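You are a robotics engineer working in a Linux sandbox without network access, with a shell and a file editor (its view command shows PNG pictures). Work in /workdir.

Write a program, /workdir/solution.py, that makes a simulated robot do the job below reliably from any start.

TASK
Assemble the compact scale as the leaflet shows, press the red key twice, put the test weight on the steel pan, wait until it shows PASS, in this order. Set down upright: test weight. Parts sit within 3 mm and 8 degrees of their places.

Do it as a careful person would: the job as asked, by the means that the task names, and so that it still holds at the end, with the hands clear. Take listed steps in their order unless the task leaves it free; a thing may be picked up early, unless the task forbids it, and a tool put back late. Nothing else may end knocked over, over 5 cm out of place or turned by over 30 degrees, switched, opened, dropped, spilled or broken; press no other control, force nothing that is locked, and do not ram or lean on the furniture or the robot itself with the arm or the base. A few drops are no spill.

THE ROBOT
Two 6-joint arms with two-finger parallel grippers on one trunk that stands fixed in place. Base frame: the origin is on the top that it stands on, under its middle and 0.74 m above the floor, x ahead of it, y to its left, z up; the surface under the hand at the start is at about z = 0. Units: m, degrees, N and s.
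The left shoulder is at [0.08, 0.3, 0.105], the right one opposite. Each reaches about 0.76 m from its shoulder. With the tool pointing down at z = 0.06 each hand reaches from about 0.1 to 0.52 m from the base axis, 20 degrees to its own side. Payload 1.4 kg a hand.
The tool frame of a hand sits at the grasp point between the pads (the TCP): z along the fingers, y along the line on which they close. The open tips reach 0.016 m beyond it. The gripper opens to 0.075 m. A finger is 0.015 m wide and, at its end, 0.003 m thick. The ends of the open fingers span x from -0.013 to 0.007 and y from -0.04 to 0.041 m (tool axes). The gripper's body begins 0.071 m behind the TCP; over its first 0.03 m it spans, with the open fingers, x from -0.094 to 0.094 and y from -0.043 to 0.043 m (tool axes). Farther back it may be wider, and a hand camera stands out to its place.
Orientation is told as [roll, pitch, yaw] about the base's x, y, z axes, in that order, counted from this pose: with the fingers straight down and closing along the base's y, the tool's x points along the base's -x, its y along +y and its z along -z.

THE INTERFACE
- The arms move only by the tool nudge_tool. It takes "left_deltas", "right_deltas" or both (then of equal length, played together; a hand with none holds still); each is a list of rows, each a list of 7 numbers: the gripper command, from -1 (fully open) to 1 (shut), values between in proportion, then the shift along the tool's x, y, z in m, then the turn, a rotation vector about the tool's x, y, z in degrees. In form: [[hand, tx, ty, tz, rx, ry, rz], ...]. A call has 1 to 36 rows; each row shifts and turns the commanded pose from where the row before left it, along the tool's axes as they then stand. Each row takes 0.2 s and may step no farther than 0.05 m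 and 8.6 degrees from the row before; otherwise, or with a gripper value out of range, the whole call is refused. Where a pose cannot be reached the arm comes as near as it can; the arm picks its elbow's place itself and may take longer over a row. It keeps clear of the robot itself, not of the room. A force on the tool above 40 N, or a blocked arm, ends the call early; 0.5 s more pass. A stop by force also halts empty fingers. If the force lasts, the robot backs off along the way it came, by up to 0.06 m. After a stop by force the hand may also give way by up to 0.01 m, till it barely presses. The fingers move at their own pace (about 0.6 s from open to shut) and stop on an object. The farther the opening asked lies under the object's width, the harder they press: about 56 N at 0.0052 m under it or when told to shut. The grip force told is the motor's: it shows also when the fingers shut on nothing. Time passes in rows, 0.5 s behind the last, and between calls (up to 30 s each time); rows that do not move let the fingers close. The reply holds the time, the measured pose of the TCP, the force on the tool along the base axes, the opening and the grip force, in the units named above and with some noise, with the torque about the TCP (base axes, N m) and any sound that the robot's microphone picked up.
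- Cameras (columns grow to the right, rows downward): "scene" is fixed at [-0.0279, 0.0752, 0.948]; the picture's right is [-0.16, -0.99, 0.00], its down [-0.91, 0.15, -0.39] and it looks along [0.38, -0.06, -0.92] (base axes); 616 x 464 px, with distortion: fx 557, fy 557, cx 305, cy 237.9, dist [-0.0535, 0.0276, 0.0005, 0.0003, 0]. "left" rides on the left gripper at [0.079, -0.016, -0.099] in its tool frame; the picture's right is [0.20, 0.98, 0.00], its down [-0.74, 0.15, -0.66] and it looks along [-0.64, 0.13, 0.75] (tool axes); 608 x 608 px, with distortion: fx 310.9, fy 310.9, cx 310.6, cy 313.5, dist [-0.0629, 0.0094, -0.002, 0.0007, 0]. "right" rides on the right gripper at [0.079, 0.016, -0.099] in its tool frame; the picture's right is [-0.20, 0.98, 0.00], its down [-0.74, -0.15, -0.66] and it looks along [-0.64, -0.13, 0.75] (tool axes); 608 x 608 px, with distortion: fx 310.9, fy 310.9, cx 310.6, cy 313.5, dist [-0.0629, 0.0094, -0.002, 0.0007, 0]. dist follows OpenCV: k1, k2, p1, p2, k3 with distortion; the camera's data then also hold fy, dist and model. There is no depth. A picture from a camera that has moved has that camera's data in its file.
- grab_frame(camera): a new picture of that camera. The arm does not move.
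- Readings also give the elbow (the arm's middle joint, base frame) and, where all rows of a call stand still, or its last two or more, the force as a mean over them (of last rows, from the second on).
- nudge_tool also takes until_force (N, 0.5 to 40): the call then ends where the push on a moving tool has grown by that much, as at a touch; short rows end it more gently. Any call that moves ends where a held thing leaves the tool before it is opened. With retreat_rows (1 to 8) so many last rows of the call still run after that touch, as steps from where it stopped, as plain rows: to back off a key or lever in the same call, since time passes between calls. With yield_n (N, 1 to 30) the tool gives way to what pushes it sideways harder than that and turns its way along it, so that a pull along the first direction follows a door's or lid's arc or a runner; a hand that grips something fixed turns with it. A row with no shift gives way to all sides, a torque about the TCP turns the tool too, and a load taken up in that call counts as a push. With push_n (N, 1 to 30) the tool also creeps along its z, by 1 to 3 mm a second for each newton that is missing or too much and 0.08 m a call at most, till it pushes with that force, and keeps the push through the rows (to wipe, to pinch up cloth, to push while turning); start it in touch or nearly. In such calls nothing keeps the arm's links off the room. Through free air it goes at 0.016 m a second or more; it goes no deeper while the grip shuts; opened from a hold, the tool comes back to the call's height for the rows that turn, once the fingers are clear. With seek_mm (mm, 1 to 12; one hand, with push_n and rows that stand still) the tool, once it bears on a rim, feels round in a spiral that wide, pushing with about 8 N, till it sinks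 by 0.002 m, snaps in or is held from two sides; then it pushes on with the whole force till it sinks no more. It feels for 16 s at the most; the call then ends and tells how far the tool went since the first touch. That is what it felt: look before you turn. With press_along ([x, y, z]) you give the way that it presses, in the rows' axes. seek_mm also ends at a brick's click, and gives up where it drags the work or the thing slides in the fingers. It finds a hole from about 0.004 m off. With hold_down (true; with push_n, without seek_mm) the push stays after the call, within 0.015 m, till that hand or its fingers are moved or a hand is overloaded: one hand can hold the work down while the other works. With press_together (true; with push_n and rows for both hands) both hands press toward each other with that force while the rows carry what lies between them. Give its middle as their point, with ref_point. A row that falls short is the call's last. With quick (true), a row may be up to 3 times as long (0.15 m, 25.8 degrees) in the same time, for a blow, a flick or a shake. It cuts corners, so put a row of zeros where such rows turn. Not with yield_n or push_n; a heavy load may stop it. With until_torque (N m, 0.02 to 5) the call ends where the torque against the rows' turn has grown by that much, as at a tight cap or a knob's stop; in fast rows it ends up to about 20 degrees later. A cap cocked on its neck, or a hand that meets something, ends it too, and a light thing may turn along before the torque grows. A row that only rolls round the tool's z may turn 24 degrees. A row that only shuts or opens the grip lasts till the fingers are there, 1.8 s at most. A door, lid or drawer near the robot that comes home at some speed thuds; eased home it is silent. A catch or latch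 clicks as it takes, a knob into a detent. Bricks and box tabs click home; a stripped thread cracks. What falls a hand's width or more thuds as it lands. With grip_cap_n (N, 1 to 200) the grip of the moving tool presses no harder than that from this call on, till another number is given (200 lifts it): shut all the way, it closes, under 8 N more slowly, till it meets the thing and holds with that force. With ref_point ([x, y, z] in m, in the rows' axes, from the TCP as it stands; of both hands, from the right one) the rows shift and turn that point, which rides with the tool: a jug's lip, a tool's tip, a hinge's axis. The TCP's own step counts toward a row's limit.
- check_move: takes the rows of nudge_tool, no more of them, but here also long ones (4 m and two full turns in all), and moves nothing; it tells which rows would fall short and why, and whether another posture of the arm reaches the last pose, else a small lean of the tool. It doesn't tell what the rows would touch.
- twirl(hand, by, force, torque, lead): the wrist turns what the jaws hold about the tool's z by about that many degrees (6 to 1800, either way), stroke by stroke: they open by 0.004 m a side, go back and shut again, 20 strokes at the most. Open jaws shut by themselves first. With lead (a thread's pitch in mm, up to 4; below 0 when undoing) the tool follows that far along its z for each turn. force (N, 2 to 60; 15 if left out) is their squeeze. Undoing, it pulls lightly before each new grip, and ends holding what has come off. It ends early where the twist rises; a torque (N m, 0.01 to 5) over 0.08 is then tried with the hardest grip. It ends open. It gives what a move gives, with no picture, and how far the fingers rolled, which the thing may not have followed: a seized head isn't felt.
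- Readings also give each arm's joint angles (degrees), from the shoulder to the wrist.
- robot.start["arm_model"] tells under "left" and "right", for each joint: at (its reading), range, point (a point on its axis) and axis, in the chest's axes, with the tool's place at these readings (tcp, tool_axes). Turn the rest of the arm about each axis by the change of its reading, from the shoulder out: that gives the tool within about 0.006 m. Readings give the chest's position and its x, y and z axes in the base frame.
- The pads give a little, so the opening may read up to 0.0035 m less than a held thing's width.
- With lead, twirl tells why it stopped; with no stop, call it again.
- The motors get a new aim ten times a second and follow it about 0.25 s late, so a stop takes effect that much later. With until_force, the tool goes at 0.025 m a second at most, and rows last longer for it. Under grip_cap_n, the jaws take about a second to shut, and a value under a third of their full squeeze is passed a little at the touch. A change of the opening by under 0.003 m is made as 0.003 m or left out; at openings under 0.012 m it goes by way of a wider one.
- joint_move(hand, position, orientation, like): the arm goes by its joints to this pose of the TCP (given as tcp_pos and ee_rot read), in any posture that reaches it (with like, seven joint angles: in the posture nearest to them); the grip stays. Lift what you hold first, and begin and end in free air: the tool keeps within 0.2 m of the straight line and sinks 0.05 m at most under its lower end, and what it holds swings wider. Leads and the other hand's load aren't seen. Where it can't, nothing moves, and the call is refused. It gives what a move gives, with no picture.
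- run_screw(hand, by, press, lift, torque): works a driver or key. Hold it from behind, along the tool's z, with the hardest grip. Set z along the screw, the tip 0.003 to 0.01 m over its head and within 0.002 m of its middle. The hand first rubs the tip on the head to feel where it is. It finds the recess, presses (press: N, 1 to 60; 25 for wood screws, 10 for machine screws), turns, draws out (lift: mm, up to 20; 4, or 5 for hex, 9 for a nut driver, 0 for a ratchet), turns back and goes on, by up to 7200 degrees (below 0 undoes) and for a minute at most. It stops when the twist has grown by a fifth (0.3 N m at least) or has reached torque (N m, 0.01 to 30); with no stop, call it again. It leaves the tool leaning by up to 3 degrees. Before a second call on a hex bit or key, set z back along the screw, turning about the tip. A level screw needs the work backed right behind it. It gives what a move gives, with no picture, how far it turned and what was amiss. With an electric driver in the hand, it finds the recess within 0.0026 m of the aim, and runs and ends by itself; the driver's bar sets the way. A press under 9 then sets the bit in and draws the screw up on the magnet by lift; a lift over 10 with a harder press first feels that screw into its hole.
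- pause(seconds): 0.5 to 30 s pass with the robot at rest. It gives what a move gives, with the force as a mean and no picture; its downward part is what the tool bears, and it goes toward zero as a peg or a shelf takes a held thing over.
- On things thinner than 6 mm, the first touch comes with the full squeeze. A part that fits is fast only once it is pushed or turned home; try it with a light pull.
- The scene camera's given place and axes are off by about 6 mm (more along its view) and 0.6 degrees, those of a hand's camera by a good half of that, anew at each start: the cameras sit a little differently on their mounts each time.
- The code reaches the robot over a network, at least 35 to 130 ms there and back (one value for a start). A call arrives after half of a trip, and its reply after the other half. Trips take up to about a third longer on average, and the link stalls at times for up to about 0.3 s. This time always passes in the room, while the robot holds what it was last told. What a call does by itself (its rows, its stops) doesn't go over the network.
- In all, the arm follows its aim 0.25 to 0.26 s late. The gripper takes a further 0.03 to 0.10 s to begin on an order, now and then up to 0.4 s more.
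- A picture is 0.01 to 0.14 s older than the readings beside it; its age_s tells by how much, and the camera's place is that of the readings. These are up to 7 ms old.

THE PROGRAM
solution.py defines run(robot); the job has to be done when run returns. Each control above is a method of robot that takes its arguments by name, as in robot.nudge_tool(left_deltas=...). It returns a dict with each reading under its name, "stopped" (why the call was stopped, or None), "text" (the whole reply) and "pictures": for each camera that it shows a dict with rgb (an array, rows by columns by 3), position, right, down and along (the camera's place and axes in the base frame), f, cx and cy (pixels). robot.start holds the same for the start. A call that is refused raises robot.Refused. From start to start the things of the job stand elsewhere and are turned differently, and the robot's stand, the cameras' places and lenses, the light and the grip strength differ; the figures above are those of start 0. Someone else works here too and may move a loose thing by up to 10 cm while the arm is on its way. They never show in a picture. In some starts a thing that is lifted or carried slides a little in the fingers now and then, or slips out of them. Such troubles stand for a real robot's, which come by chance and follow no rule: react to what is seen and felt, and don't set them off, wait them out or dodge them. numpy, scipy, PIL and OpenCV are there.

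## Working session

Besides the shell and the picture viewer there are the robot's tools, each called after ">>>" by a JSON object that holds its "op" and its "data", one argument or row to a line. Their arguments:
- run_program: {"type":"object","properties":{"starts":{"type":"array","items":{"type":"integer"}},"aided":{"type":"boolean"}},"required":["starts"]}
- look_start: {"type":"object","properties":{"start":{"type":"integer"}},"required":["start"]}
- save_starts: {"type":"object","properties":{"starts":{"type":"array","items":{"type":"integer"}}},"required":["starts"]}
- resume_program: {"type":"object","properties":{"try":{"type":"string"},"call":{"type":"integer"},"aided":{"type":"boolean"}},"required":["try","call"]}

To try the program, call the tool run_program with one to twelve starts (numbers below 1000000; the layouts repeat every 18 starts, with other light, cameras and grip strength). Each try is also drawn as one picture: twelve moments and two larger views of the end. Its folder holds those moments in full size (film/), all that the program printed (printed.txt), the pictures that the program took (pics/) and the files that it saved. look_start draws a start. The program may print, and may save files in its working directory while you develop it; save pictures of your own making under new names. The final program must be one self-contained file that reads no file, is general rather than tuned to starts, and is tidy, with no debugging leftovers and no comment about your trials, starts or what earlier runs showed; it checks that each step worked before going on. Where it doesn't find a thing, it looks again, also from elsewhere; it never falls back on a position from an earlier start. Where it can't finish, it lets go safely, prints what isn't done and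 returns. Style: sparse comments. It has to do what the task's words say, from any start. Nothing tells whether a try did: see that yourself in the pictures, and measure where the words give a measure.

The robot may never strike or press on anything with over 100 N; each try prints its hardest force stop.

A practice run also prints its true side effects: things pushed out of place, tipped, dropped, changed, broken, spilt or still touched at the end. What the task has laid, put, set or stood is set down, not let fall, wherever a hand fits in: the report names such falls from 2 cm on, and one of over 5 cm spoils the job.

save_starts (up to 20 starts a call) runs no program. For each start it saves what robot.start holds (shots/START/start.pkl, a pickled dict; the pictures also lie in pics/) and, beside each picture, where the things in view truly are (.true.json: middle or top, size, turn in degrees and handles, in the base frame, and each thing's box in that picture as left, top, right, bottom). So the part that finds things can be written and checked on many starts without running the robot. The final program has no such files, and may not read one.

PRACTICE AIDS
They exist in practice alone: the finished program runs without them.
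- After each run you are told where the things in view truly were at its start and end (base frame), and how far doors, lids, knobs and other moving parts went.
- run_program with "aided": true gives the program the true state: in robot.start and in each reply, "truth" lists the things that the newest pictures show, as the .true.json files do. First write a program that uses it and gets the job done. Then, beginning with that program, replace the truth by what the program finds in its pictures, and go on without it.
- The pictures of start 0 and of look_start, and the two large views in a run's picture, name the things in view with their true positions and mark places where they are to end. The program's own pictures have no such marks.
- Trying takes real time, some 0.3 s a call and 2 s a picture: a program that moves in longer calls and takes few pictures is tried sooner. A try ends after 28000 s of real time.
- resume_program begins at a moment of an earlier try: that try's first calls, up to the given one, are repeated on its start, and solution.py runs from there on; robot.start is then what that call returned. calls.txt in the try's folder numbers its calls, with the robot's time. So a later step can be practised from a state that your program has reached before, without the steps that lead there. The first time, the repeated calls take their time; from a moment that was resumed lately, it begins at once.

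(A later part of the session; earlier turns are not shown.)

```bash
cd /workdir; cat src/p5_arm.py src/p6_terrain.py src/p8_plan.py
```

```text
# ---------------------------------------------------------------- one arm

class Arm:
    """Moves an arm in the world frame, and learns its errors from pictures of the scale."""

    STICTION = np.array([0.18, 0.32, 0.24, 0.27, 0.2, 0.2]) * DEG
    FINE = np.array([0.05, 0.05, 0.06, 0.1, 0.1, 0.25]) * DEG
    STIFFNESS = np.array([80.0, 80.0, 80.0, 10.0, 10.0, 10.0])
    SAG = np.array([0.0, 0.06, 0.08, 0.24, 0.8, 0.0]) * DEG
    BACKLASH = 0.125 * DEG
    OPEN = 75 * MM
    # Doubt about the joint offsets, the camera's mount and the arm's foot.
    DOUBT = np.r_[np.array([0.5, 1, 1, 3, 1.5, 3, 0.3, 0.3, 0.3]) * DEG, np.array([4, 4, 6]) * MM,
                  np.array([0.8, 0.8, 1.5]) * DEG, np.array([25, 20, 4]) * MM]

    def __init__(self, robot, side, base):
        self.robot, self.side = robot, side
        start = robot.start
        self.chain = Chain(start["arm_model"][side], np.array(start["chest position"]))
        self.foot = base @ shift(self.chain.points[0])
        self.errors = np.zeros(18)
        self.sightings = []
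        self.fix = np.eye(4)
        self.slack, self.load, self.opening, self.parked = 0.0, 0.0, self.OPEN, True
        self.q, self.unsure, self.heard, self.emptied = None, 10.0, "", False
        self.read(start)
        self.aim, self.rest = self.q.copy(), self.q.copy()
        self.mount = inv(self.chain.forward(self.q)) @ View(start["pictures"][side]).pose

    @property
    def base(self):
        return self.foot @ exp(self.errors[12:]) @ shift(-self.chain.points[0])

    @property
    def camera(self):
        return self.mount @ exp(self.errors[6:12])

    @property
    def tool(self):
        return self.fix @ self.place(self.q + self.play(self.q))

    def play(self, q):
        """What backlash and weight add to the readings q."""
        M, points, axes = self.chain.frames(q)
        lever = move(M, [-0.02, 0, -0.11]) - points + self.load / 4.9 * (M[:3, 3] - points)
        return self.SAG * (np.cross(lever, -9.81 * Z) * axes).sum(1) + np.eye(6)[0] * self.slack

    def place(self, q):
        return self.base @ self.chain.forward(q + self.errors[:6])

    def joints(self, M):
        """Joint readings that put the tool at the pose or poses M."""
        return self.chain.solve(inv(self.fix @ self.base) @ M) - self.errors[:6]

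    def track(self, q):
        if self.q is not None:
            self.slack = np.clip(self.slack - (q - self.q)[0], -self.BACKLASH, self.BACKLASH)
        self.q = q

    def read(self, reply):
        self.reply = reply  #dbg
        R = Rotation.from_euler("xyz", reply[self.side + "_ee_rot"], degrees=True).as_matrix() @ DOWN
        q = self.chain.solve(pose(R, reply[self.side + "_tcp_pos"]))
        self.track(q if np.isfinite(q).all() else np.delete(reply[self.side + "_joint angles"], 2) * DEG)
        self.width = reply[self.side + "_width"]

    def rows(self, way, pace):
        """Rows that lead from the present aim through the joint angles in way, in the steps that the robot resolves."""
        rows, q = [], self.aim
        M = self.chain.forward(q)
        for goal in np.clip(way, self.chain.low + 0.3 * DEG, self.chain.high - 0.3 * DEG):
            path = [self.chain.forward(between) for between in np.linspace(q, goal, 7)]
            d = np.array([log(inv(a) @ b) for a, b in zip(path, path[1:])]) * 6
            count = int(max(*norm(d[:, 3:]) / 0.032, *norm(d[:, :3]) / (6.5 * DEG), *np.abs(goal - q) / (6 * DEG)) / pace) + 1
            for between in np.linspace(q, goal, count + 1)[1:]:
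                d = log(inv(M) @ self.chain.forward(between))
                turning, shifting = np.round(d[:3] / DEG, 1), np.round(d[3:], 4)
                M = M @ exp(np.r_[turning * DEG, shifting])
                rows.append([float(a) for a in (1 - 2 * self.opening / self.OPEN, *shifting, *turning)])
            q = goal
        return rows

    def allows(self, way):
        """Whether the robot itself is out of the way."""
        rows = self.rows(way, 1.0)
        if len(rows) > 36:
            rows = self.rows(way, len(rows) / max(35 - len(way), 1))
        return "fall short" not in self.robot.check_move(**{self.side + "_deltas": rows[:36]})["text"]

    def run(self, way, pace=1.0, free=True, **options):
        """Goes through the joint angles in way; tells whether nothing ended the move early."""
        rows = self.rows(way, pace)
        for first in range(0, len(rows), 36):
            reply = self.robot.nudge_tool(**{self.side + "_deltas": rows[first:first + 36]}, **options)
            self.heard += str(reply.get("heard", ""))
            if reply["stopped"] or any("out of reach" in key for key in reply):
                self.read(reply)
                self.aim, self.unsure = self.q.copy(), 10.0
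                self.emptied |= "left the tool" in str(reply["stopped"])
                return False
        self.unsure += 0.3 + np.abs(way[-1] - self.q).max() / (5 * DEG)
        expected = self.q
        for goal in way:
            self.track(expected)
            expected = np.clip(expected, goal - self.STICTION, goal + self.STICTION)
        self.read(reply)
        # In free air the readings show where the command has really got to.
        trust = free * self.unsure / (self.unsure + 1)
        self.aim = np.clip(way[-1], self.chain.low, self.chain.high) + trust * (self.q - expected)
        self.unsure *= 1 - trust
        return True

    def grip(self, opening, **options):
        self.opening = min(opening, self.OPEN)
        self.run([self.aim], free=False, **options)

    def clasp(self, force):
        """Shuts the fingers until they rest on something with that force."""
        for _ in range(4):
            before = self.width
            self.grip(0, grip_cap_n=force)
            if before - self.width < MM:
                break

    def target(self, M):
        q = self.joints(M)
        if not np.isfinite(q).all():
            raise Failed("the %s arm cannot reach" % self.side)
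        return q - self.play(q)

    def glide(self, *stops, pace=0.2, free=True):
        """Goes straight from stop to stop. Joints that have to move are led by their friction, the others left slack."""
        way = []
        for start, end in zip((self.tool, *stops), stops):
            d = log(inv(start) @ end)
            way += [self.target(start @ exp(share * d)) for share in np.linspace(0, 1, int(norm(d[3:]) / 0.008) + 2)[1:]]
        change = way[-1] - self.q
        lead = np.where(np.abs(change) > self.FINE, np.sign(change) * self.STICTION, 0.3 * (self.aim - self.q))
        return self.run([q + lead for q in [self.q] + way + way[-1:]], pace, free)

    def descend(self, M, sideways, upward):
        """Comes down to M, from above so that the joints' friction is known; tells whether it is within the limits."""
        for _ in range(4):
            off = (self.tool - M)[:3, 3]
            if off[2] < 1.5 * MM + norm(off[:2]):
                self.glide(shift(7 * MM * Z) @ M, pace=0.4)
            self.glide(M)
            off, turned = (self.tool - M)[:3, 3], log(self.tool @ inv(M))[:3]
            note("   align", off / MM, turned / DEG)  #dbg
            if norm(off[:2]) < sideways and abs(off[2]) < upward and norm(turned) < 1.5 * DEG:
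                return True
        return False

    def push(self, force, depth=0.0, pace=0.3):
        """Presses down with the pads on what lies that far under them."""
        _, points, axes = self.chain.frames(self.q + self.errors[:6])
        torques = (np.cross(move(inv(self.base) @ self.tool, PAD) - points, -force * Z) * axes).sum(1)
        lead = np.clip(self.aim - self.q, -self.STICTION, self.STICTION) + torques / self.STIFFNESS
        return self.run([self.target(shift(-depth * Z) @ self.tool) + lead] * 2, pace, free=False)

    def look(self):
        view = View(self.robot.grab_frame(camera=self.side)["pictures"][self.side])
        view.arm, view.joints, view.pose = self, self.q + self.play(self.q), self.tool @ self.camera
        return view.without([move(self.tool, corners) for corners in gripper(self.width)], 3)

    def predict(self, joints):
        """The camera's pose, its twist for each of the arm's errors, and the noise that remains."""
        tool, points, axes = self.chain.frames(joints + self.errors[:6])
        base = self.base
        camera = base @ tool @ self.camera
        J = np.c_[adjoint(base) @ np.vstack([axes.T, np.cross(points, axes).T]), adjoint(camera),
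                  adjoint(base @ shift(self.chain.points[0]))]
        A = adjoint(base @ tool)
        return camera, J, A @ spread(0.07, 0.3) @ A.T

    def calibrate(self):
        """Fits the arm's errors to all sightings of the scale."""
        for _ in range(3):
            normal = np.diag(self.DOUBT ** -2.0)
            pull = -normal @ self.errors
            for joints, camera, doubt in self.sightings:
                predicted, J, noise = self.predict(joints)
                miss, weight = log(camera @ inv(predicted)), np.linalg.inv(doubt + noise)
                if len(self.sightings) > 4:
                    weight /= 1 + miss @ weight @ miss / 40
                normal, pull = normal + J.T @ weight @ J, pull + J.T @ weight @ miss
            self.errors = self.errors + np.linalg.solve(normal, pull)
        self.doubt = np.linalg.inv(normal)

    def register(self, view, covering=()):
        """Finds the scale in a fresh view, and corrects the view and the arm by it."""
        if not self.sightings:
            self.calibrate()
        clear = view.without(covering)
        _, J, noise = self.predict(view.joints)
        doubt = 4 * (J @ self.doubt @ J.T + noise)
        found = fit(SITE, [clear], np.eye(4), doubt, (5, 4, 3, 2, 2))
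        if found.score < 0.75 and len(self.sightings) < 5:
            guesses = np.random.default_rng(0).multivariate_normal(np.zeros(6), doubt / 3, 100)
            tries = [fit(SCALE, [clear], M, doubt + spread(1, 5), (12, 10, 8, 6, 6, 4, 4, 3, 2, 2))
                     for _, M in clear.scan(SCALE, map(exp, guesses), 45, 3.0)[:4]]
            found = max(tries + [found], key=lambda result: result.score)
        view.score = found.score
        if found.score < (0.75 if len(self.sightings) < 5 else 0.6) or found.count < 60:
            return False
        view.pose = inv(found.pose) @ view.pose
        self.sightings.append((view.joints, view.pose, np.linalg.inv(found.information + np.linalg.inv(spread(3, 10)))))
        self.calibrate()
        self.fix = view.pose @ inv(self.predict(view.joints)[0])
        return True


# ---------------------------------------------------------------- free space

class Terrain:
    """Heights of all that stands on the table, in cells of one millimetre."""

    CORNER, CELLS = np.array([-0.5, -0.7]), (900, 1400)
    WIDENINGS = (1, 3, 9)

    def __init__(self, solids):
        self.heights = np.zeros(self.CELLS, np.float32)
        for corners in sorted(solids, key=lambda c: c[:, 2].max()):
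            hull = cv2.convexHull(((corners[:, :2] - self.CORNER)[:, ::-1] * 8 / MM).round().astype(np.int32))
            cv2.fillConvexPoly(self.heights, hull, float(corners[:, 2].max()), cv2.LINE_8, 3)
        self.widened = [cv2.dilate(self.heights, disc(r)) for r in self.WIDENINGS]

    def cells(self, points):
        index = np.clip((points[..., :2] - self.CORNER) / MM + 0.5, 0, np.array(self.CELLS) - 1).astype(int)
        return index[..., 0], index[..., 1]

    def gaps(self, poses, points):
        """For each pose and each widening, how high the lowest of the points stays."""
        gaps = [np.zeros((0, len(self.widened)))]
        for first in range(0, len(poses), 500):
            M = poses[first:first + 500]
            placed = points @ M[:, :3, :3].transpose(0, 2, 1) + M[:, None, :3, 3]
            cells = self.cells(placed)
            gaps.append(np.stack([(placed[..., 2] - heights[cells]).min(1) for heights in self.widened], 1))
        return np.vstack(gaps)

    def risk(self, poses, points):
        gaps = self.gaps(poses, points)
        return np.where((gaps[:, 0] < 0.3 * MM) | (gaps[:, 2] < -0.07), np.inf, (gaps[:, 1:] < 0.3 * MM) @ [2.0, 0.7])


def disc(radius):
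    return cv2.getStructuringElement(cv2.MORPH_ELLIPSE, (2 * radius + 1, 2 * radius + 1))


def leanings(tilts, step):
    """Rotations by the given angles about level axes, all round."""
    axes = circle(1, 360 // step)
    return [np.eye(3)] + [rot([*axis * tilt * DEG, 0]) for tilt in tilts for axis in axes]


def strain(arm, tools):
    """How near its limits, or the other arm, the arm is at each tool pose; infinite out of reach."""
    q = arm.joints(tools)
    margin = arm.chain.margin(q) / DEG
    stretch = np.nan_to_num(q[..., 2] / DEG)
    outermost = np.array([[0, 0, 0, 1], [*arm.mount[:3, 3], 1], [*arm.chain.wrist, 1]])
    across = (tools[..., 1, :] @ outermost.T * -np.sign(arm.foot[1, 3])).max(-1)
    cost = np.maximum(0, 1 - margin / 10) + (margin < 4) + np.maximum(0, 2.2 - stretch / 30) + np.maximum(0, across - 0.13) / 0.03
    return np.where((margin > 2) & (stretch > 22) & (across < 0.2), cost, np.inf)


def raised(arm, M, height):
    """Joint angles above the pose M, leaning outward and drawing in no more than needed."""
    out = unit((M[:3, 3] - arm.foot[:3, 3]) * [1, 1, 0])
    options = sorted(itertools.product(range(0, 45, 4), np.arange(0, 0.15, 0.02)), key=lambda o: o[0] + 250 * o[1])
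    tools = np.array([pose(rot(np.cross(out, Z) * lean * DEG) @ M[:3, :3], M[:3, 3] + height * Z - pull * out)
                      for lean, pull in options])
    q = arm.joints(tools)
    good = np.flatnonzero(arm.chain.margin(q) > 1.5 * DEG)
    return q[good[0]] if len(good) else None


def route(arm, goal, terrain, points):
    """Joint angles that lead to the goal with the tool's points well above the terrain, or None."""
    start = arm.tool
    needed = min(15 * MM, *terrain.gaps(np.array([start, goal]), points)[:, 2] - 3 * MM)
    low = min(start[2, 3], goal[2, 3])
    for detour, rise in itertools.product((0, 0.03, 0.07), (0, 0.025, 0.05, 0.08, 0.12)):
        stops = [shift(X * np.clip(-0.05 - M[0, 3], -detour, detour)) @ M for M in (start, goal)]
        way = [raised(arm, M, max(0, low + rise - M[2, 3])) for M in stops] + [arm.joints(goal)]
        if any(q is None for q in way):
            continue
        path = [np.linspace(a, b, int(np.abs(b - a).max() / DEG / 1.2) + 2) for a, b in zip([arm.q] + way, way)]
        up, along, down = (terrain.gaps(np.array([arm.fix @ arm.place(q) for q in leg]), points).min(0) for leg in path)
        if min(up[1], down[1]) >= needed and along[2] >= max(needed, 10 * MM) and arm.allows(way):
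            return way
    return None


def vantages(arm, point, distance, terrain, earlier=(), slant=15):
    """Tool poses, best first, from which the camera sees the point from a new direction."""
    ray = arm.camera[:3, :3] @ unit(np.array([0, -0.42, 1]))
    R = np.array([lean @ rot(Z * yaw * DEG) @ DOWN for lean in leanings((15, 30), 45) for yaw in range(0, 360, 20)])
    sights = R @ ray
    tools = np.tile(np.eye(4), (len(R), 1, 1))
    tools[:, :3, :3], tools[:, :3, 3] = R, point - distance * sights - R @ arm.camera[:3, 3]
    cost = strain(arm, tools) + ((np.arccos(-sights[:, 2]) / DEG - slant) / 12) ** 2 + 5 * (1 + R[:, 2, 2])
    cost += np.nan_to_num(np.abs(arm.joints(tools) - arm.q).max(1)) / 2
    for view in earlier:
        apart = np.arccos(np.clip(sights @ unit(point - view.pose[:3, 3]), -1, 1))
        turned = np.arccos(np.clip(R @ arm.camera[:3, 0] @ view.pose[:3, 0], -1, 1))
        cost += 6 * np.maximum(0, 1 - apart / (45 * DEG)) + 2 * np.maximum(0, 1 - turned / (60 * DEG))
    cost[terrain.gaps(tools, skin(arm.opening, arm.side))[:, 2] < 12 * MM] = np.inf
    return [tools[k] for k in np.argsort(cost)[:40:4] if np.isfinite(cost[k])]



# ---------------------------------------------------------------- planning

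Move = namedtuple("Move", "cost arm tool width spare place staged")
REACHING, LEAVING = 14 * MM, 6 * MM


def grasp_costs(arm, kind, M, terrain, grasps, widths, spare, steepest=66):
    """Costs and tool poses of the grasps on a part at pose M, with one row for each of the part's twins."""
    tools = M @ kind.twins[:, None] @ grasps
    tilt = np.arccos(np.clip(-tools[..., 2, 2], -1, 1)) / DEG
    cost = np.where(tilt < steepest, (tilt / 35) ** 2 + 8 * tools[..., 2, 1] ** 2, np.inf)
    cost += strain(arm, tools) + strain(arm, shift(35 * MM * Z) @ tools)
    for width in np.unique(widths):
        chosen = np.isfinite(cost) & (widths == width)
        cost[chosen] += terrain.risk(tools[chosen], skin(min(width + spare, arm.OPEN), arm.side))
    return cost, tools


def free_spots(kind, terrain, count=6):
    """Level places near the scale with room for the part and a hand."""
    grid = GRID[::3, ::3].reshape(-1, 2)
    grid = grid[(np.abs(grid[:, 1]) < 0.3) & (grid[:, 0] > -0.12)]
    room = np.maximum(*[cv2.distanceTransform(np.uint8(np.abs(terrain.heights - level) < MM), cv2.DIST_L2, 5)
                        for level in (0, BOARD)])[terrain.cells(grid)] * MM
    room -= norm(kind.corners - kind.middle).max()
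    merits, spots = np.where(room > 6 * MM, np.minimum(room, 0.025) - 0.06 * norm(grid), -np.inf), []
    while len(spots) < count and np.isfinite(merits.max()):
        spots.append(grid[merits.argmax()])
        merits[norm(grid - spots[-1]) < 0.08] = -np.inf
    return [np.r_[spot, floor(spot)] for spot in spots]


def stages(kind, M, terrain):
    """Pairs of a pose in which the part may be let go for a new grip, and the pose in which it comes to rest."""
    spots = free_spots(kind, terrain)
    for rest in kind.rests if M[2, 2] < 0.7 else kind.rests[:1]:
        flat, leans = attitudes(kind, rest, 30)[0], [0 * Y]
        if rest == "standing" and M[2, 2] < 0.9 and not kind.weight:
            leans += [Y] if kind.round else [X, Y]
        for lean, spot in itertools.product(leans, spots):
            for yaw in range(0, 360 if lean.any() or rest == "lying" else 1 if kind.round else 180, 30):
                resting = pose(rot(Z * yaw * DEG), spot) @ flat
                leaning = resting @ turn(lean * 22 * DEG)
                yield shift(Z * (spot[2] - move(leaning, kind.corners)[:, 2].min())) @ leaning, resting


def plan(arms, kind, M, seat, terrain):
    """Yields moves, best first, that take a part to its seat or to a place from where it can be."""
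    def costs(at, spare, steepest=66):
        found = [grasp_costs(arm, kind, at, terrain, kind.grasps, kind.widths, spare, steepest) for arm in arms]
        return np.array([cost for cost, _ in found]), found[0][1]

    def moves(onward, places, staged):
        onward = np.where(onward <= np.sort(onward, 1)[:, 1:2], onward, np.inf)
        total = picking[:, :, None] + kind.costs + onward[:, None]
        return [Move(total[a, t, end, g], arms[a], picks[t, g], kind.widths[g], spares[a, t, g], places[end, g], staged)
                for a, t, end, g in np.argwhere(np.isfinite(total))]

    (roomy, picks), (tight, _) = costs(M, REACHING), costs(M, LEAVING)
    picking, spares = np.minimum(roomy, tight + 4), np.where(roomy < tight + 4, REACHING, LEAVING)
    # Finishing is the cost, for each arm and grasp, of all that follows the pick.
    finishing, places = costs(seat, LEAVING, 42)
    finishing[..., kind.costs >= ROUGH] = np.inf
    options, finishing = sorted(moves(finishing, places, False), key=lambda option: option.cost), finishing.min(1)
    while options and options[0].cost < 5:
        yield options.pop(0)
    for leaning, resting in stages(kind, M, terrain):
        rest = (costs(resting, REACHING)[0].min(1) + kind.costs + finishing).min() + 2
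        if np.isfinite(rest):
            placing, places = costs(leaning, REACHING)
            placing += 1.5 * (not np.allclose(leaning, resting))
            options += moves(placing + rest, places, True)
            finishing = np.minimum(finishing, placing.min(1) + rest)
    yield from sorted(options, key=lambda option: option.cost)
```

```bash
cd /workdir; sed -n '220,330p' runs/038_start55/log.txt | cut -c1-230; cat runs/038_start55/printed.txt; ls runs/038_start55
```

```text
c418 v108 DONE steel pan
c424 v109    align [-0.7 -0.5 0.2] [-0.1 -0.2 0.1]
c425 v109 pressing 4 [-1.4 0.2 -6.9] [0.1 -2.3 5.6] click
c429 v110 display CAL ['CAL']
c433 v111    align [-1.1 -0.6 0.2] [-0.1 -0.2 0.1]
c434 v111 pressing 4 [-2.3 -0.3 -7.0] [0.4 -0.3 5.7] click
c438 v112 display SOOO ['SOOO']
c446 v114 inspect test weight 0.64 218 [0.1 0.1 -1.8] err[0.0 -0.2 -0.1] tilt 0
c446 v114 PLAN test weight right 0.18 False 38.00 14.00 [-6.2 0.6 100.8] [-0.1 -0.1 -1.0]
c451 v114    align [1.0 0.2 -0.6] [-0.2 0.0 0.0]
c452 v115 hover True 0.77 135 [0.1 0.2 0.4] [1.6 -0.1 -0.8]
c453 v115    align [0.2 0.2 0.2] [0.2 -0.3 -0.1]
c453 v115 down [0.2 -0.3 0.1 -0.2 -0.1 -0.3]
c455 v115 shut 37.40 38.00 54.90
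c458 v117 held True 0.99 0.55 76 [0.1 0.6 0.0 0.1 0.0 -0.2] 37.40 err[-0.3 -0.1 -0.5] tilt 1
c462 v117    align [-3.7 8.3 -1.1] [2.0 0.8 1.0]
c464 v117    align [-0.5 3.2 -2.0] [0.6 0.1 0.4]
c466 v117    align [0.4 1.2 1.1] [0.3 -0.0 0.1]
c467 v118 held False 0.22 0.67 94 [0.5 0.7 0.1 0.4 0.1 -4.8] 37.20 err[-1.1 0.1 -0.2] tilt 1
c467 v118 off [-0.1 1.1 -4.7] [-0.0 0.4 0.0]
c469 v118    align [0.3 0.4 0.3] [0.1 0.0 0.1]
c470 v119 held False 0.24 0.76 106 [0.5 0.6 0.0 0.4 0.1 -4.8] 37.20 err[-0.7 0.4 -0.2] tilt 1
c470 v119 off [0.3 0.4 0.3] [-0.0 -0.1 -0.0]
c472 v120 held False 0.25 0.69 97 [0.6 0.7 0.1 0.2 0.1 -4.0] 37.20 err[-0.7 0.1 0.7] tilt 1
c472 v120 within 6.50 [0.3 0.1 0.2] [0.0 0.0 0.0] [0.6 1.7 -3.4] 
c474 v121 held False 0.25 0.71 99 [0.5 0.7 0.0 0.4 0.1 -4.8] 37.20 err[-0.8 0.1 -0.5] tilt 1
c474 v121 within 4.00 [0.2 0.1 -1.0] [0.1 -0.1 -0.0] [0.8 1.9 -2.1] 
c482 v123 SEATED test weight 0.13 [0.0 -1.1 0.1] [2.4 1.1 0.0] 0.29 [-1.0 -10.5 -0.6] err[-32.0 145.9 60.6] tilt 90
c482 v123 ASTRAY the test weight is not in its place
c516 v133 flat test weight 0.66 err[0.9 -1.1 -1.5] tilt 90
c530 v137 search [-4.0 0.0 30.0] 4
c544 v141 search [28.9 -148.1 30.0] 4
c544 v141 found test weight 0.69 err[0.4 0.5 -1.7] tilt 90
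c550 v143 SEATED steel pan 0.40 [-0.7 0.0 -0.2] [0.3 -0.2 -0.5] 0.48 [6.2 -5.4 -3.7] err[0.3 -27.0 0.3] tilt 0
c550 v143 DONE steel pan
c558 v145 inspect test weight 0.56 198 [-1.2 -1.3 -0.2] err[-0.8 -0.9 -0.7] tilt 90
c558 v145 PLAN test weight left 7.35 True 38.00 14.00 [70.0 206.2 43.2] [0.4 -0.4 -0.8]
c563 v145    align [-0.0 -0.5 0.8] [-0.3 -0.2 -0.2]
c564 v146 hover False 0.72 173 [0.0 2.5 1.1] [-0.0 -3.1 -0.3]
c566 v146    align [0.0 -0.2 1.7] [-0.2 -0.1 0.2]
c567 v147 hover False 0.71 168 [-0.8 0.5 0.4] [0.8 -0.6 1.3]
c568 v147    align [-0.9 1.1 -1.3] [-0.1 0.2 -0.1]
c570 v147    align [0.3 0.2 0.3] [0.1 0.1 0.1]
c570 v147 down [-0.0 0.1 -0.0 -0.2 0.4 -0.2]
c572 v147 shut 37.20 38.00 55.10
c575 v149 held False 0.07 0.83 136 [-0.0 -0.1 -0.1 -0.0 0.0 -0.0] 37.20 err[-2.7 3.5 -3.7] tilt 85
c578 v150 held False 0.13 0.72 113 [0.2 -0.1 0.3 3.1 -0.1 -3.1] 37.20 err[-2.0 4.3 -4.0] tilt 2
c580 v150    align [-3.3 -1.1 -4.2] [0.6 0.1 -0.6]
c582 v150    align [-0.9 -0.3 -1.3] [0.1 -0.4 0.0]
c584 v150 aside [70.0 200.0 9.0]
c592 v152 inspect test weight 0.69 237 [2.7 -3.1 1.0] err[-0.3 -0.1 1.0] tilt 0
c592 v152 PLAN test weight left 0.13 False 38.00 14.00 [-2.9 1.9 100.8] [0.1 0.1 -1.0]
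c597 v152    align [0.3 -0.3 0.3] [-0.1 -0.1 0.1]
c598 v153 hover False 0.73 131 [0.6 1.2 -0.3] [-0.1 -1.3 0.7]
c599 v153    align [-0.2 0.0 -0.3] [-0.1 -0.1 0.2]
c599 v153 down [-0.1 0.0 -0.2 -0.2 -0.2 0.3]
c601 v153 shut 37.40 38.00 54.80
c604 v155   wide 0.38 0.39
c604 v155 held False 0.56 0.38 54 [-0.3 -1.4 -0.0 -0.1 0.1 -0.7] 37.40 err[-1.0 0.9 -1.9] tilt 2
c609 v155    align [-0.9 0.5 0.8] [-0.0 -0.1 -0.1]
c610 v156 held False 0.47 0.57 82 [0.7 2.1 0.1 0.3 -0.3 0.9] 37.40 err[1.0 1.1 -0.1] tilt 3
c610 v156 off [-1.0 1.1 2.4] [3.4 -1.0 0.0]
c612 v156    align [-0.3 0.7 0.4] [0.3 -0.0 0.1]
c613 v157 held False 0.48 0.64 91 [0.8 2.1 0.1 0.2 -0.3 1.2] 37.40 err[0.7 0.8 -0.9] tilt 0
c613 v157 off [-0.3 0.8 0.6] [0.4 0.1 0.0]
c615 v158 held False 0.48 0.67 96 [0.9 1.7 0.1 0.3 -0.3 1.1] 37.40 err[0.2 1.1 -1.0] tilt 0
c615 v158 within 6.50 [-0.8 0.1 0.5] [-0.4 0.3 -0.0] [-0.3 0.0 -5.0] 
c617 v159 held False 0.47 0.70 99 [0.8 2.0 0.1 0.1 -0.2 1.4] 37.40 err[0.3 0.6 -0.5] tilt 0
c617 v159 within 4.00 [-0.7 -0.4 -1.0] [-0.1 0.1 -0.0] [0.5 -0.6 -2.7] 
c625 v161 SEATED test weight 0.13 [-0.2 -0.6 0.5] [2.0 0.3 0.0] 0.22 [-11.8 11.9 0.7] err[-2.2 61.4 51.0] tilt 114
c625 v161 ASTRAY the test weight is not in its place
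c657 v171 flat test weight 0.51 err[64.5 132.2 -12.2] tilt 114
c671 v175 search [-4.0 0.0 30.0] 4
c683 v179 search [62.5 70.2 30.0] 4
c683 v179 found test weight 0.53 err[-73.3 100.7 3.9] tilt 114
c689 v181 SEATED steel pan 0.31 [-0.3 0.4 -0.7] [0.4 -0.6 -0.5] 0.95 [-0.3 27.6 -0.3] err[0.7 -26.6 -0.2] tilt 0
c689 v181 ASTRAY there is no way to take the steel pan
c721 v191 flat steel pan 0.48 err[-94.0 237.3 -45.9] tilt 0
c723 v191 search [-4.3 27.6 30.0] 0
c735 v195 search [-99.0 264.3 30.0] 4
c735 v195 found steel pan 0.48 err[-94.0 237.3 -45.9] tilt 0
c735 v195 flat test weight 0.34 err[-82.9 128.7 6.8] tilt 114
c747 v199 search [-4.0 0.0 30.0] 4
c759 v203 search [-84.9 66.7 30.0] 4
c759 v203 found test weight 0.52 err[-78.7 107.0 4.7] tilt 114
c794 v213 flat steel pan 0.46 err[104.2 235.8 -44.8] tilt 0
c808 v217 search [-60.0 -0.0 30.0] 4
c820 v221 search [99.2 262.8 30.0] 4
c820 v221 found steel pan 0.65 err[-67.6 19.1 9.4] tilt 0
c849 v229 flat steel pan 0.46 err[104.2 235.8 -44.8] tilt 0
c851 v229 search [60.0 0.0 30.0] 0
c863 v233 search [99.2 262.8 30.0] 4
c863 v233 found steel pan 0.50 err[195.6 155.4 -49.5] tilt 0
Looking again: the test weight is not in its place.
Looking again: the test weight is not in its place.
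Looking again: there is no way to take the steel pan.
Stopped: the steel pan cannot be found. Not done: put the test weight on the pan; wait for PASS.
calls 865 views 234 t 1542.8 real 2459
calls.txt
film
film.png
log.pkl
log.txt
pics
printed.txt
solution.py
```

```bash
cd /workdir; cat src/p4_models.py
```

```text
# ---------------------------------------------------------------- the things of the job
# The world frame has the base's axes and lies on the table under the middle of the scale.

def chamfered(x, y, a, b, low, high, edge):
    return np.vstack([solid(rectangle(x, y, a, b), low, high - edge), solid(rectangle(x, y, a - edge, b - edge), high)])


BOARD, DECK = 9 * MM, 30 * MM
SCALE = Shape([], [
    (solid(rectangle(0, 0, 97.65, 51.66, 2.6), 30), LIGHT),
    *[(solid(rectangle(x, 5.64, 4.96, 9.19), 30), BLUE) for x in (56.5, 79.5)],
    *[(solid(rectangle(x, -8.4, 4.96, 4.85), 30), -BLUE) for x in (56.5, 79.5)],
    (solid(rectangle(-73.5, 16, 15.4, 28.9, 1.5), 30, 30.6), -LIGHT),
    (solid(rectangle(-73.5, 16, 12.04, 26.05), 30.6), LIGHT + YELLOW),
    (solid(rectangle(-63, -34, 7.46, 12.03, 3), 30.5, 33.5), RED),
    (solid(rectangle(-86, -34, 7.46, 12.03, 3), 30.5, 33.5), -LIGHT),
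    *[(chamfered(x, y, 3, 3, 30, 35.3, 1), -LIGHT) for x in (-39, 31) for y in (-23.5, 23.5)],
    *[(solid(rectangle(68, y, 21, 1.57), 30, 42.6), -LIGHT) for y in (-27.19, 27.19)]])

SITE = Shape([], SCALE.marks + [(solid(rectangle(0, 0, 135.25, 260.3), 9), GREEN)])
KEY, DISPLAY = np.array([[-63, -34, 33.5], [-73.5, 16, 30.6]]) * MM
PEGS = [solid(rectangle(x, y, 2, 2), 9, 18) for x in (-93, -75, -49, -31) for y in (110, 145)]
PEGS += [solid(rectangle(-65, -125, 4.5, 4.5), 9, 23), solid(rectangle(0, 0, 111, 34), 9, 17),
         solid(rectangle(0, 0, 61, 65), 9, 17)]
PLANK = solid(rectangle(0, 0, 135, 260), 0, 9)
BODY = solid(rectangle(0, 0, 103, 57, 8), 9, 30)
FITTINGS = [corners for corners, _ in SCALE.marks[7:]]
FITTINGS += [solid(circle(10) + [-4, 0], 30, 39), solid(rectangle(-4, 0, 4.5, 4.5), 30, 50)]
FITTINGS += [solid(rectangle(x, y, 1.6, 2.2), 30, 38) for x in (47.6, 65.4, 70.6, 88.4) for y in (-18, 18)]
LEAFLET = [solid(rectangle(300 + z / 5, 0, 148 - z / 5, 290), 0, z + 12) for z in range(0, 265, 12)]
# The robot's own post and feet, in its base frame.
STAND = [solid(circle(52), 0, 600), *[solid(rectangle(60, y, 40, 102), 0, 20) for y in (-300, 300)],
         *[solid(circle(58) + [66, y], 0, 150) for y in (-300, 300)]]


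def lattice(corners, step, hollow):
    """Points all through the bounds of a solid, or only on their top and sides."""
    spans = [np.linspace(a, b, int((b - a) / step) + 2) for a, b in zip(corners.min(0), corners.max(0))]
    points = np.stack(np.meshgrid(*spans), -1)
    kept = np.ones(points.shape[:3], bool)
    kept[1:-1, 1:-1, :-1] = not hollow
    points[..., :2] *= np.minimum(1, norm(corners[:, :2]).max() / (norm(points[..., :2]) + 1e-9))[..., None]
    return points[kept]


class Kind:
    """A sort of part. Its frame has z along its axis, and starts at its foot (a battery's middle)."""

    def __init__(self, name, shape, holds, turns, force=40, give=0.0, body=None, rests=("standing",), least=0.55, weight=0.0):
        self.name, self.shape, self.rests, self.least = name, shape, rests, least
        self.force, self.give, self.weight = force, give, weight
        self.solids = body or [corners for corners, _ in shape.solids]
        self.corners = np.vstack(self.solids)
        self.middle = (self.corners.max(0) + self.corners.min(0)) / 2
        self.size, self.round = np.ptp(self.corners, axis=0), turns > 2
        self.points = lattice(self.corners, 8 * MM, False)
        self.crust = np.vstack([lattice(corners, 5 * MM, True) for corners in self.solids])
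        self.twins = np.array([turn(Z * angle) for angle in np.arange(turns) * 2 * np.pi / turns])
        self.grasps, self.widths, self.costs = (np.array(a) for a in zip(*holds))


def holds(across, width, point, pitches, cost=0.0, upward=Z, leeway=45):
    """Grasps that close along `across` with the ends of the pads round the point (mm).

    A forward pitch brings the camera over the part, from where it judges the part's place best.
    """
    upright = np.c_[np.cross(across, -upward), across, -upward]
    return [(pose(upright @ rot(Y * pitch * DEG), np.array(point) * MM) @ shift(-PAD), width * MM,
             cost + ((pitch - 16) / leeway) ** 2) for pitch in pitches]


def endwise(length, middle):
    return [hold for across in (Z, -Z) for hold in holds(across, length, (0, 0, middle), [0], ROUGH, upward=Y)]


def hoop(inner, outer, height, count=12):
    arcs = circle(1, 3 * count)
    arcs = [np.roll(arcs, -3 * k, 0)[:4] for k in range(count)]
    return [solid(np.vstack([outer * arc, inner * arc[::3]]), 0, height) for arc in arcs]


def painted(colour, solids):
    return Shape([(corners, colour) for corners in solids])


PAD = np.array([0.5, 0, 12.5]) * MM
PITCHES, STEEP, ASKEW = range(-32, 33, 8), (-64, -56, -48, 48, 56, 64), (-106, -90, -76, 76, 90, 106)
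# A grasp of this cost only serves to get a part out of an awkward place.
ROUGH, WIDE = 6.0, range(-64, 65, 16)
BATTERY = Kind(
    "battery",
    Shape([(lathe((6.9, -24.15), (6.9, 9.8)), BLUE), (lathe((6.9, 9.8), (6.9, 23.2)), -BLUE)],
          [(lathe((6.9, -24.15)), -BLUE), (lathe((6.9, 23.2)), BLUE)], layered=True, sleeve=True),
    [hold for across in (X, -X) for hold in holds(across, 14, (0, -0.5, 0), PITCHES, upward=Y, leeway=22)]
    + [hold for across, z in itertools.product((X, -X), (-16, 16))
       for hold in holds(across, 14, (0, -0.5, z), (-56, -36, 0, 36, 56), ROUGH, upward=Y)] + endwise(50, 0),
    turns=48, body=[lathe((7, -25), (7, 25))], rests=("lying",))
COVER = Kind(
    "battery cover", painted(DARK, [solid(rectangle(0, 0, 31.5, 24.5, 1), 0, 18)]),
    holds(Y, 49, (0, 0, 9), (*PITCHES, *STEEP)) + holds(X, 63, (0, 0, 9), (*PITCHES, *STEEP), 1.0), turns=2)
LEVEL = Kind(
    "bubble level",
    Shape([(lathe((7.2, 0), (7.6, 0.6), (7.6, 14), (7.1, 14.6)), YELLOW)], [(lathe((6.6, 14.8)), LIME)], glossy=True),
    holds(Y, 16, (0, 0, 11), PITCHES) + holds(Y, 16, (0, 0, 8), STEEP + ASKEW)
    + holds(Y, 16, (0, 0, 3), (-40, 40, *STEEP), ROUGH, upward=-Z) + endwise(15, 7.5),
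    turns=24, body=[lathe((8, 0), (8, 15))], rests=("standing", "lying"))
SEAL = Kind(
    "dust seal", painted(RED, hoop(11, 15, 8.6)),
    holds(Y, 30, (0, 0, 5.5), range(-64, 65, 8)) + holds(Y, 30, (0, 0, 7), PITCHES, 2.0),
    turns=24, force=1.5, give=9 * MM, rests=("standing", "lying"))
GUARD = Kind(
    "pan guard",
    painted(BLUE, [solid(wall, 0, 17.8) for s in (-1, 1)
                   for wall in (rectangle(s * 28.45, 0, 1.35, 41.4), rectangle(0, s * 40.05, 29.8, 1.35))]),
    [hold for y in (0, -10, 10) for hold in holds(X, 60, (0, y, 10), (*PITCHES, *STEEP), abs(y) / 20)]
    + [hold for y in (-40, 40) for hold in holds(Y, 2.7, (0, y, 10), WIDE, ROUGH)]
    + [hold for x in (-28.5, 28.5) for hold in holds(X, 2.7, (x, 0, 10), WIDE, ROUGH + 1)], turns=2, force=25)
SUPPORT = Kind(
    "pan support",
    painted(DARK, [solid(rectangle(0, 0, 7.9, 7.9), 0, 13.6), solid(rectangle(0, 0, 6.2, 30), 5.5, 12.7),
                   *[chamfered(0, y, 22.1, 3.9, 4.5, 13.7, 1.4) for y in (-29.7, 29.7)]]),
    holds(X, 16, (0, 0, 8), PITCHES[1:-1]) + holds(X, 16, (0, 0, 11), PITCHES[1:-1], 1.0)
    + holds(Y, 67, (0, 0, 10), (*PITCHES, *STEEP), 2.0)
    + [hold for y in (-30, 30) for hold in holds(X, 44, (0, y, 10), (*PITCHES, *STEEP), 3.0)]
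    + [hold for x, y in rectangle(0, 0, 16, 29.7) for hold in holds(Y, 7.8, (x, y, 9), WIDE, ROUGH)], turns=2)
PAN = Kind(
    "steel pan", painted(ANY, [solid(rectangle(0, 0, 24.4, 35.9, 0.5), 10)]),
    holds(X, 49, (0, 0, 8), (*PITCHES, *STEEP)) + holds(X, 49, (0, 0, 9.5), PITCHES, 1.0) + holds(Y, 72, (0, 0, 6), WIDE, ROUGH),
    turns=2, force=25, body=[solid(rectangle(0, 0, 24.5, 36), 0, 10)], least=0.65)
WEIGHT = Kind(
    "test weight",
    Shape([(lathe((18, 0), (18.8, 1), (18.8, 49)), ANY), (lathe((18.8, 49), (14.5, 52.5)), ANY),
           (lathe((13.5, 57), (16.4, 60), (16.4, 63.5), (13.3, 66)), ANY)], layered=True),
    holds(Y, 38, (0, 0, 33), PITCHES) + [(shift(G[:3, 2] * 5 * MM) @ G, width, cost) for G, width, cost in
                                         holds(Y, 38, (0, 0, 30), (-64, -58, -52, -46, 46, 52, 58, 64) + ASKEW)]
    + endwise(66, 33),
    turns=24, force=200, rests=("standing", "lying"), least=0.4, weight=4.9)
TOUCH = Kind("red key", painted(RED, [lathe((1, 0))]), holds(Y, 0, (0, 0, 8), PITCHES), turns=24)

# A seat has the pushes that take a part home; they end at the snap, if it has one.
Seat = namedtuple("Seat", "kind pose pushes snaps tolerance", defaults=[2.5 * MM])
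CROSSWISE = rot(Z * np.pi / 2)
FIRM = (5, 8, 12, 16, 21, 27)
ASSEMBLY = [
    Seat(BATTERY, pose(rot(X * np.pi / 2), [0.0795, 0, 0.037]), FIRM, True),
    Seat(BATTERY, pose(rot(X * np.pi / 2), [0.0565, 0, 0.037]), FIRM, True),
    Seat(COVER, pose(CROSSWISE, [0.068, 0, DECK]), FIRM, True),
    Seat(LEVEL, shift([-0.022, -0.042, 0.0245]), (4, 9), False),
    Seat(SEAL, shift([-0.004, 0, DECK]), (2,), False),
    Seat(GUARD, pose(CROSSWISE, [-0.004, 0, DECK]), (4,), False),
    Seat(SUPPORT, pose(CROSSWISE, [-0.004, 0, 0.0395]), FIRM, True),
    Seat(PAN, pose(CROSSWISE, [-0.004, 0, 0.0455]), (3,), False)]
WEIGHING = Seat(WEIGHT, shift([-0.004, 0, 0.0555]), (), False, 10 * MM)

# A finger's sections from its tip up: z, its back edge in x, its front edge, its thickness.
FINGER = np.array([[16, -3.5, 4.5, 2.3], [11, -7, 7, 3.2], [0, -15, 7, 5.3], [-12, -24, 7, 7.6],
                   [-36, -44, 7, 18], [-48, -65, 7, 24], [-58, -94, 7, 29], [-72, -94, 7, 35]])


def finger(width, heights):
    """Corners of one finger's sections at the given heights."""
    back, front, thick = (np.interp(-np.asarray(heights), -FINGER[:, 0], FINGER[:, k]) for k in (1, 2, 3))
    corners = [np.c_[x, y + width / 2 / MM, heights] for x in (back, front) for y in (0 * thick, thick)]
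    return np.stack(corners, 1) * MM


def gripper(width):
    """Convex solids of a hand in its tool frame."""
    sections = finger(width, FINGER[:, 0])
    pieces = [sections[a:b].reshape(-1, 3) for a, b in ((0, 4), (3, 5), (4, 8))]
    return pieces + [p * [1, -1, 1] for p in pieces] + [solid(rectangle(-43, 0, 51, 51), -70, -95)]


def skin(width, side):
    """Points all over a hand and its camera, in its tool frame."""
    heights = [16, 13, 10, 6, 2, -3, -8, -14, -21, -28, -36, -43, -50, -58]
    points = []
    for back, outer_back, front, outer_front in finger(width, heights):
        count = int((front - back)[0] / (3 * MM + (0.016 - back[2]) / 7)) + 2
        points += [np.linspace(back, front, count), np.linspace(outer_back, outer_front, count)]
    points = np.vstack(points)
    camera = 16 if side == "right" else -16
    rest = [solid(rectangle(x, 0, 0, y), -70, -92) for x in (-97, -43, 10) for y in (0, 25, 52, 36 + width / 2 / MM)]
    rest += [solid(circle(r, 8) + [x, y], *z) for r, x, y, z in (
        (33, -44, 0, (-120, -150)), (55, -44, 0, (-170, -200)), (0, 79, camera, (-92,)),
        (20, 81, camera, (-90,)), (32, 86, camera, (-102, -130)))]
    return np.unique(np.vstack([points, points * [1, -1, 1], *rest]), axis=0)
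```

```bash
cd /workdir; sed -n '452,475p' runs/038_start55/calls.txt | cut -c1-260; cat dev/dbg.py; cat dev/rs.py; cat dev/sv.py
```

```text
452 631.4 s grab_frame
453 635.0 s nudge_tool
454 636.5 s nudge_tool
455 637.2 s nudge_tool
456 637.3 s grab_frame
457 639.5 s nudge_tool
458 639.5 s grab_frame
459 639.9 s check_move
460 644.4 s nudge_tool
461 646.5 s nudge_tool
462 648.1 s nudge_tool
463 649.5 s nudge_tool
464 650.8 s nudge_tool
465 652.2 s nudge_tool
466 653.6 s nudge_tool
467 653.6 s grab_frame
468 655.2 s nudge_tool
469 656.8 s nudge_tool
470 656.8 s grab_frame
471 658.3 s nudge_tool
472 658.3 s grab_frame
473 659.6 s nudge_tool
474 659.7 s grab_frame
475 661.1 s nudge_tool
# ---- dev hooks (prepended in debug builds)
import pickle as _pk, time as _time
UNITS = np.array([DEG] * 3 + [MM] * 3)
_LOG = open('log.txt', 'w'); _V = []; _T0 = _time.time(); _TRUTH = {}; _STATE = dict(calls=0, t=0.0, S=None)
def _f(a):
    if isinstance(a, (np.ndarray, list, tuple)):
        try: return '[' + ' '.join('%.1f' % x if abs(x) > 1 or True else '%.2f' % x for x in np.ravel(a)) + ']'
        except Exception: return str(a)
    if isinstance(a, (float, np.floating)): return '%.2f' % a
    return str(a)
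def note(*a):
    _LOG.write('c%d v%d %s\n' % (_STATE['calls'], len(_V) - 1, ' '.join(map(_f, a)))); _LOG.flush()
def _eat(r):
    if not isinstance(r, dict): return
    _STATE['t'] = r.get('t', _STATE['t'])
    tr = [t for t in r.get('truth') or [] if 'centre' in t]
    if tr: _STATE['truth'] = tr
    for t in tr:
        _TRUTH.setdefault(t['name'], {}); 
        if t['name'] == 'compact scale' and _STATE['S'] is None: _STATE['S'] = np.array(t['centre']) * [1, 1, 0]
    for n in {t['name'] for t in tr}: _TRUTH[n] = [t for t in tr if t['name'] == n] + [t for t in _TRUTH[n] if n == 'penlight battery'][:4]
class Spy:
    def __init__(self, robot):
        self.r = robot; self.start = robot.start; self.Refused = robot.Refused; _eat(robot.start)
    def __getattr__(self, name):
        def call(**k):
            r = getattr(self.r, name)(**k); _STATE['calls'] += 1; _eat(r)
            if r.get('stopped') or any('out of reach' in q for q in r): note('!!', name, r.get('stopped'), [(q, r[q]) for q in r if 'out of reach' in q])
            if name in ('nudge_tool', 'pause'):
                odd = [l for l in r['text'].splitlines() if not l.startswith(('t:', 'left_', 'right_', 'chest ', 'left joints allow', 'right joints allow', 'truth'))]
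                odd = [l for l in odd if not l.startswith('stops so far')]
                if odd and not odd[0].startswith('heard: snap') and not odd[0].startswith('heard: click'): note('SAYS', [l[:150] for l in odd[:3]], [q for q in r if not q.startswith(('left', 'right', 'chest')) and q not in ('stopped', 'text', 't', 'pictures', 'truth')])
            return r
        return call
def versus(job, part):
    ts = [t for n, l in _TRUTH.items() if n.endswith(part.kind.name) for t in l]
    if not ts or _STATE['S'] is None: return ''
    t = min(ts, key=lambda t: norm(t['centre'] - _STATE['S'] - part.middle))
    return 'err' + _f((part.middle - t['centre'] + _STATE['S']) / MM) + ' tilt %s' % t['tilt']
def keep(view, job):
    d = {a: b for a, b in view.__dict__.items() if a not in ('arm', 'image', 'covered')}
    d.update(side=view.arm.side, camera=view.arm.camera, png=cv2.imencode('.png', view.image.astype(np.uint8))[1], cov=cv2.imencode('.png', view.covered)[1],
             truth=_STATE.get('truth'), call=_STATE['calls'], parts=[(p.kind.name, p.pose) for p in job.loose + job.fitted], width=view.arm.width, errors=view.arm.errors)
    _V.append(d)
def mark(view, part):
    _V[-1]['mark'] = (part.kind.name, part.pose); _V[-1]['taken'] = part.taken
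def dump(job):
    _pk.dump(dict(V=_V, S=_STATE['S'], base=job.arms[0].foot @ shift(-job.arms[0].chain.points[0])), open('log.pkl', 'wb'))
    print('calls', _STATE['calls'], 'views', len(_V), 't', _STATE['t'], 'real', round(_time.time() - _T0))
_run = run
def run(robot):
    try: _run(Spy(robot))
    finally: dump(_STATE['job'])
from sv import *
def note(*a): pass
class Fake:
    Refused=Exception
    def __init__(s): s.start=pickle.load(open('/workdir/shots/5/start.pkl','rb'))
    def check_move(s,**k): return dict(text='')
def state(run,i):
    D=pickle.load(open(glob.glob(f'/workdir/runs/{run}/log.pkl')[0],'rb')); v=unpackv(D['V'][i])
    job=Job.__new__(Job); R=Fake(); job.robot=R; job.arms=[Arm(R,s,D['base']) for s in SIDES]
    job.stand=[move(D['base'],c) for c in STAND]; job.clutter=[BODY,*FITTINGS,*PEGS,*job.stand]; job.unseen=[]; job.handled={}; job.fitted=[]
    job.loose=[Part(KK[n],M) for n,M in v.parts]
    for a in job.arms:
        for w in D['V'][:i+1]:
            if w['side']==a.side and w.get('known'): a.sightings.append((w['joints'],w['pose'],spread(.1,.5)))
        a.calibrate()
    arm=job.arms[SIDES.index(v.side)]; arm.q=v.joints-arm.play(v.joints); arm.aim=arm.q.copy(); arm.width=arm.opening=v.width
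    arm.fix=v.pose@inv(v.camera)@inv(arm.tool)
    part=None
    if hasattr(v,'mark'):
        part=min([p for p in job.loose if p.kind.name==v.mark[0]],key=lambda p:norm(p.pose[:3,3]-v.mark[1][:3,3])); part.pose=v.mark[1]
        part.arm=arm; part.grasp=part.taken=inv(part.pose)@arm.tool; part.width=v.width+.001
    return job,arm,part,v
if __name__=='__main__':
    job,arm,part,v=state('023_start5',51)
    T=job.terrain(part); goal=ASSEMBLY[3].pose
    print(arm.q/DEG, arm.chain.low/DEG, arm.chain.high/DEG, arm.tool.round(3))
    print(T.gaps(arm.tool[None],part.bulk()))
    for inw in (0,.06):
        for h in (0,.025,.05,.08):
            q=raised(arm,arm.tool,h,inw); print(inw,h,q is not None and (q/DEG).round(),q is not None and T.gaps((arm.fix@arm.place(q))[None],part.bulk()).round(3))
from dv import *
import sys
KK={k.name:k for k in (BATTERY,COVER,LEVEL,SEAL,GUARD,SUPPORT,PAN,WEIGHT)}
def show(run,idx,half=110,size=400,cols=4,gamma=.8):
    D=pickle.load(open(sorted(glob.glob(f'/workdir/runs/{run}*/log.pkl'),key=len)[0],'rb')); ims=[]
    for i in idx:
        v=unpackv(D['V'][i]); tool=v.pose@inv(v.camera)
        if hasattr(v,'mark'): k=KK[v.mark[0]]; c=move(v.mark[1],k.middle); uv=v.edges(k.shape,v.mark[1]).pixels
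        else: c=move(tool,[0,0,.03]); uv=np.vstack([np.zeros((0,2))]+[v.edges(KK[n].shape,M,5).pixels for n,M in v.parts])
        im=crop(v,c,half,size,gamma,uv); cv2.putText(im,str(i),(3,14),0,.5,(255,255,0)); ims.append(im)
    save(ims,cols)
if __name__=='__main__':
    o=dict(a.split('=') for a in sys.argv[2:] if '=' in a)
    show(sys.argv[1],[int(a) for a in sys.argv[2:] if '=' not in a],**{k:float(v) if k=='gamma' else int(v) for k,v in o.items()})
```

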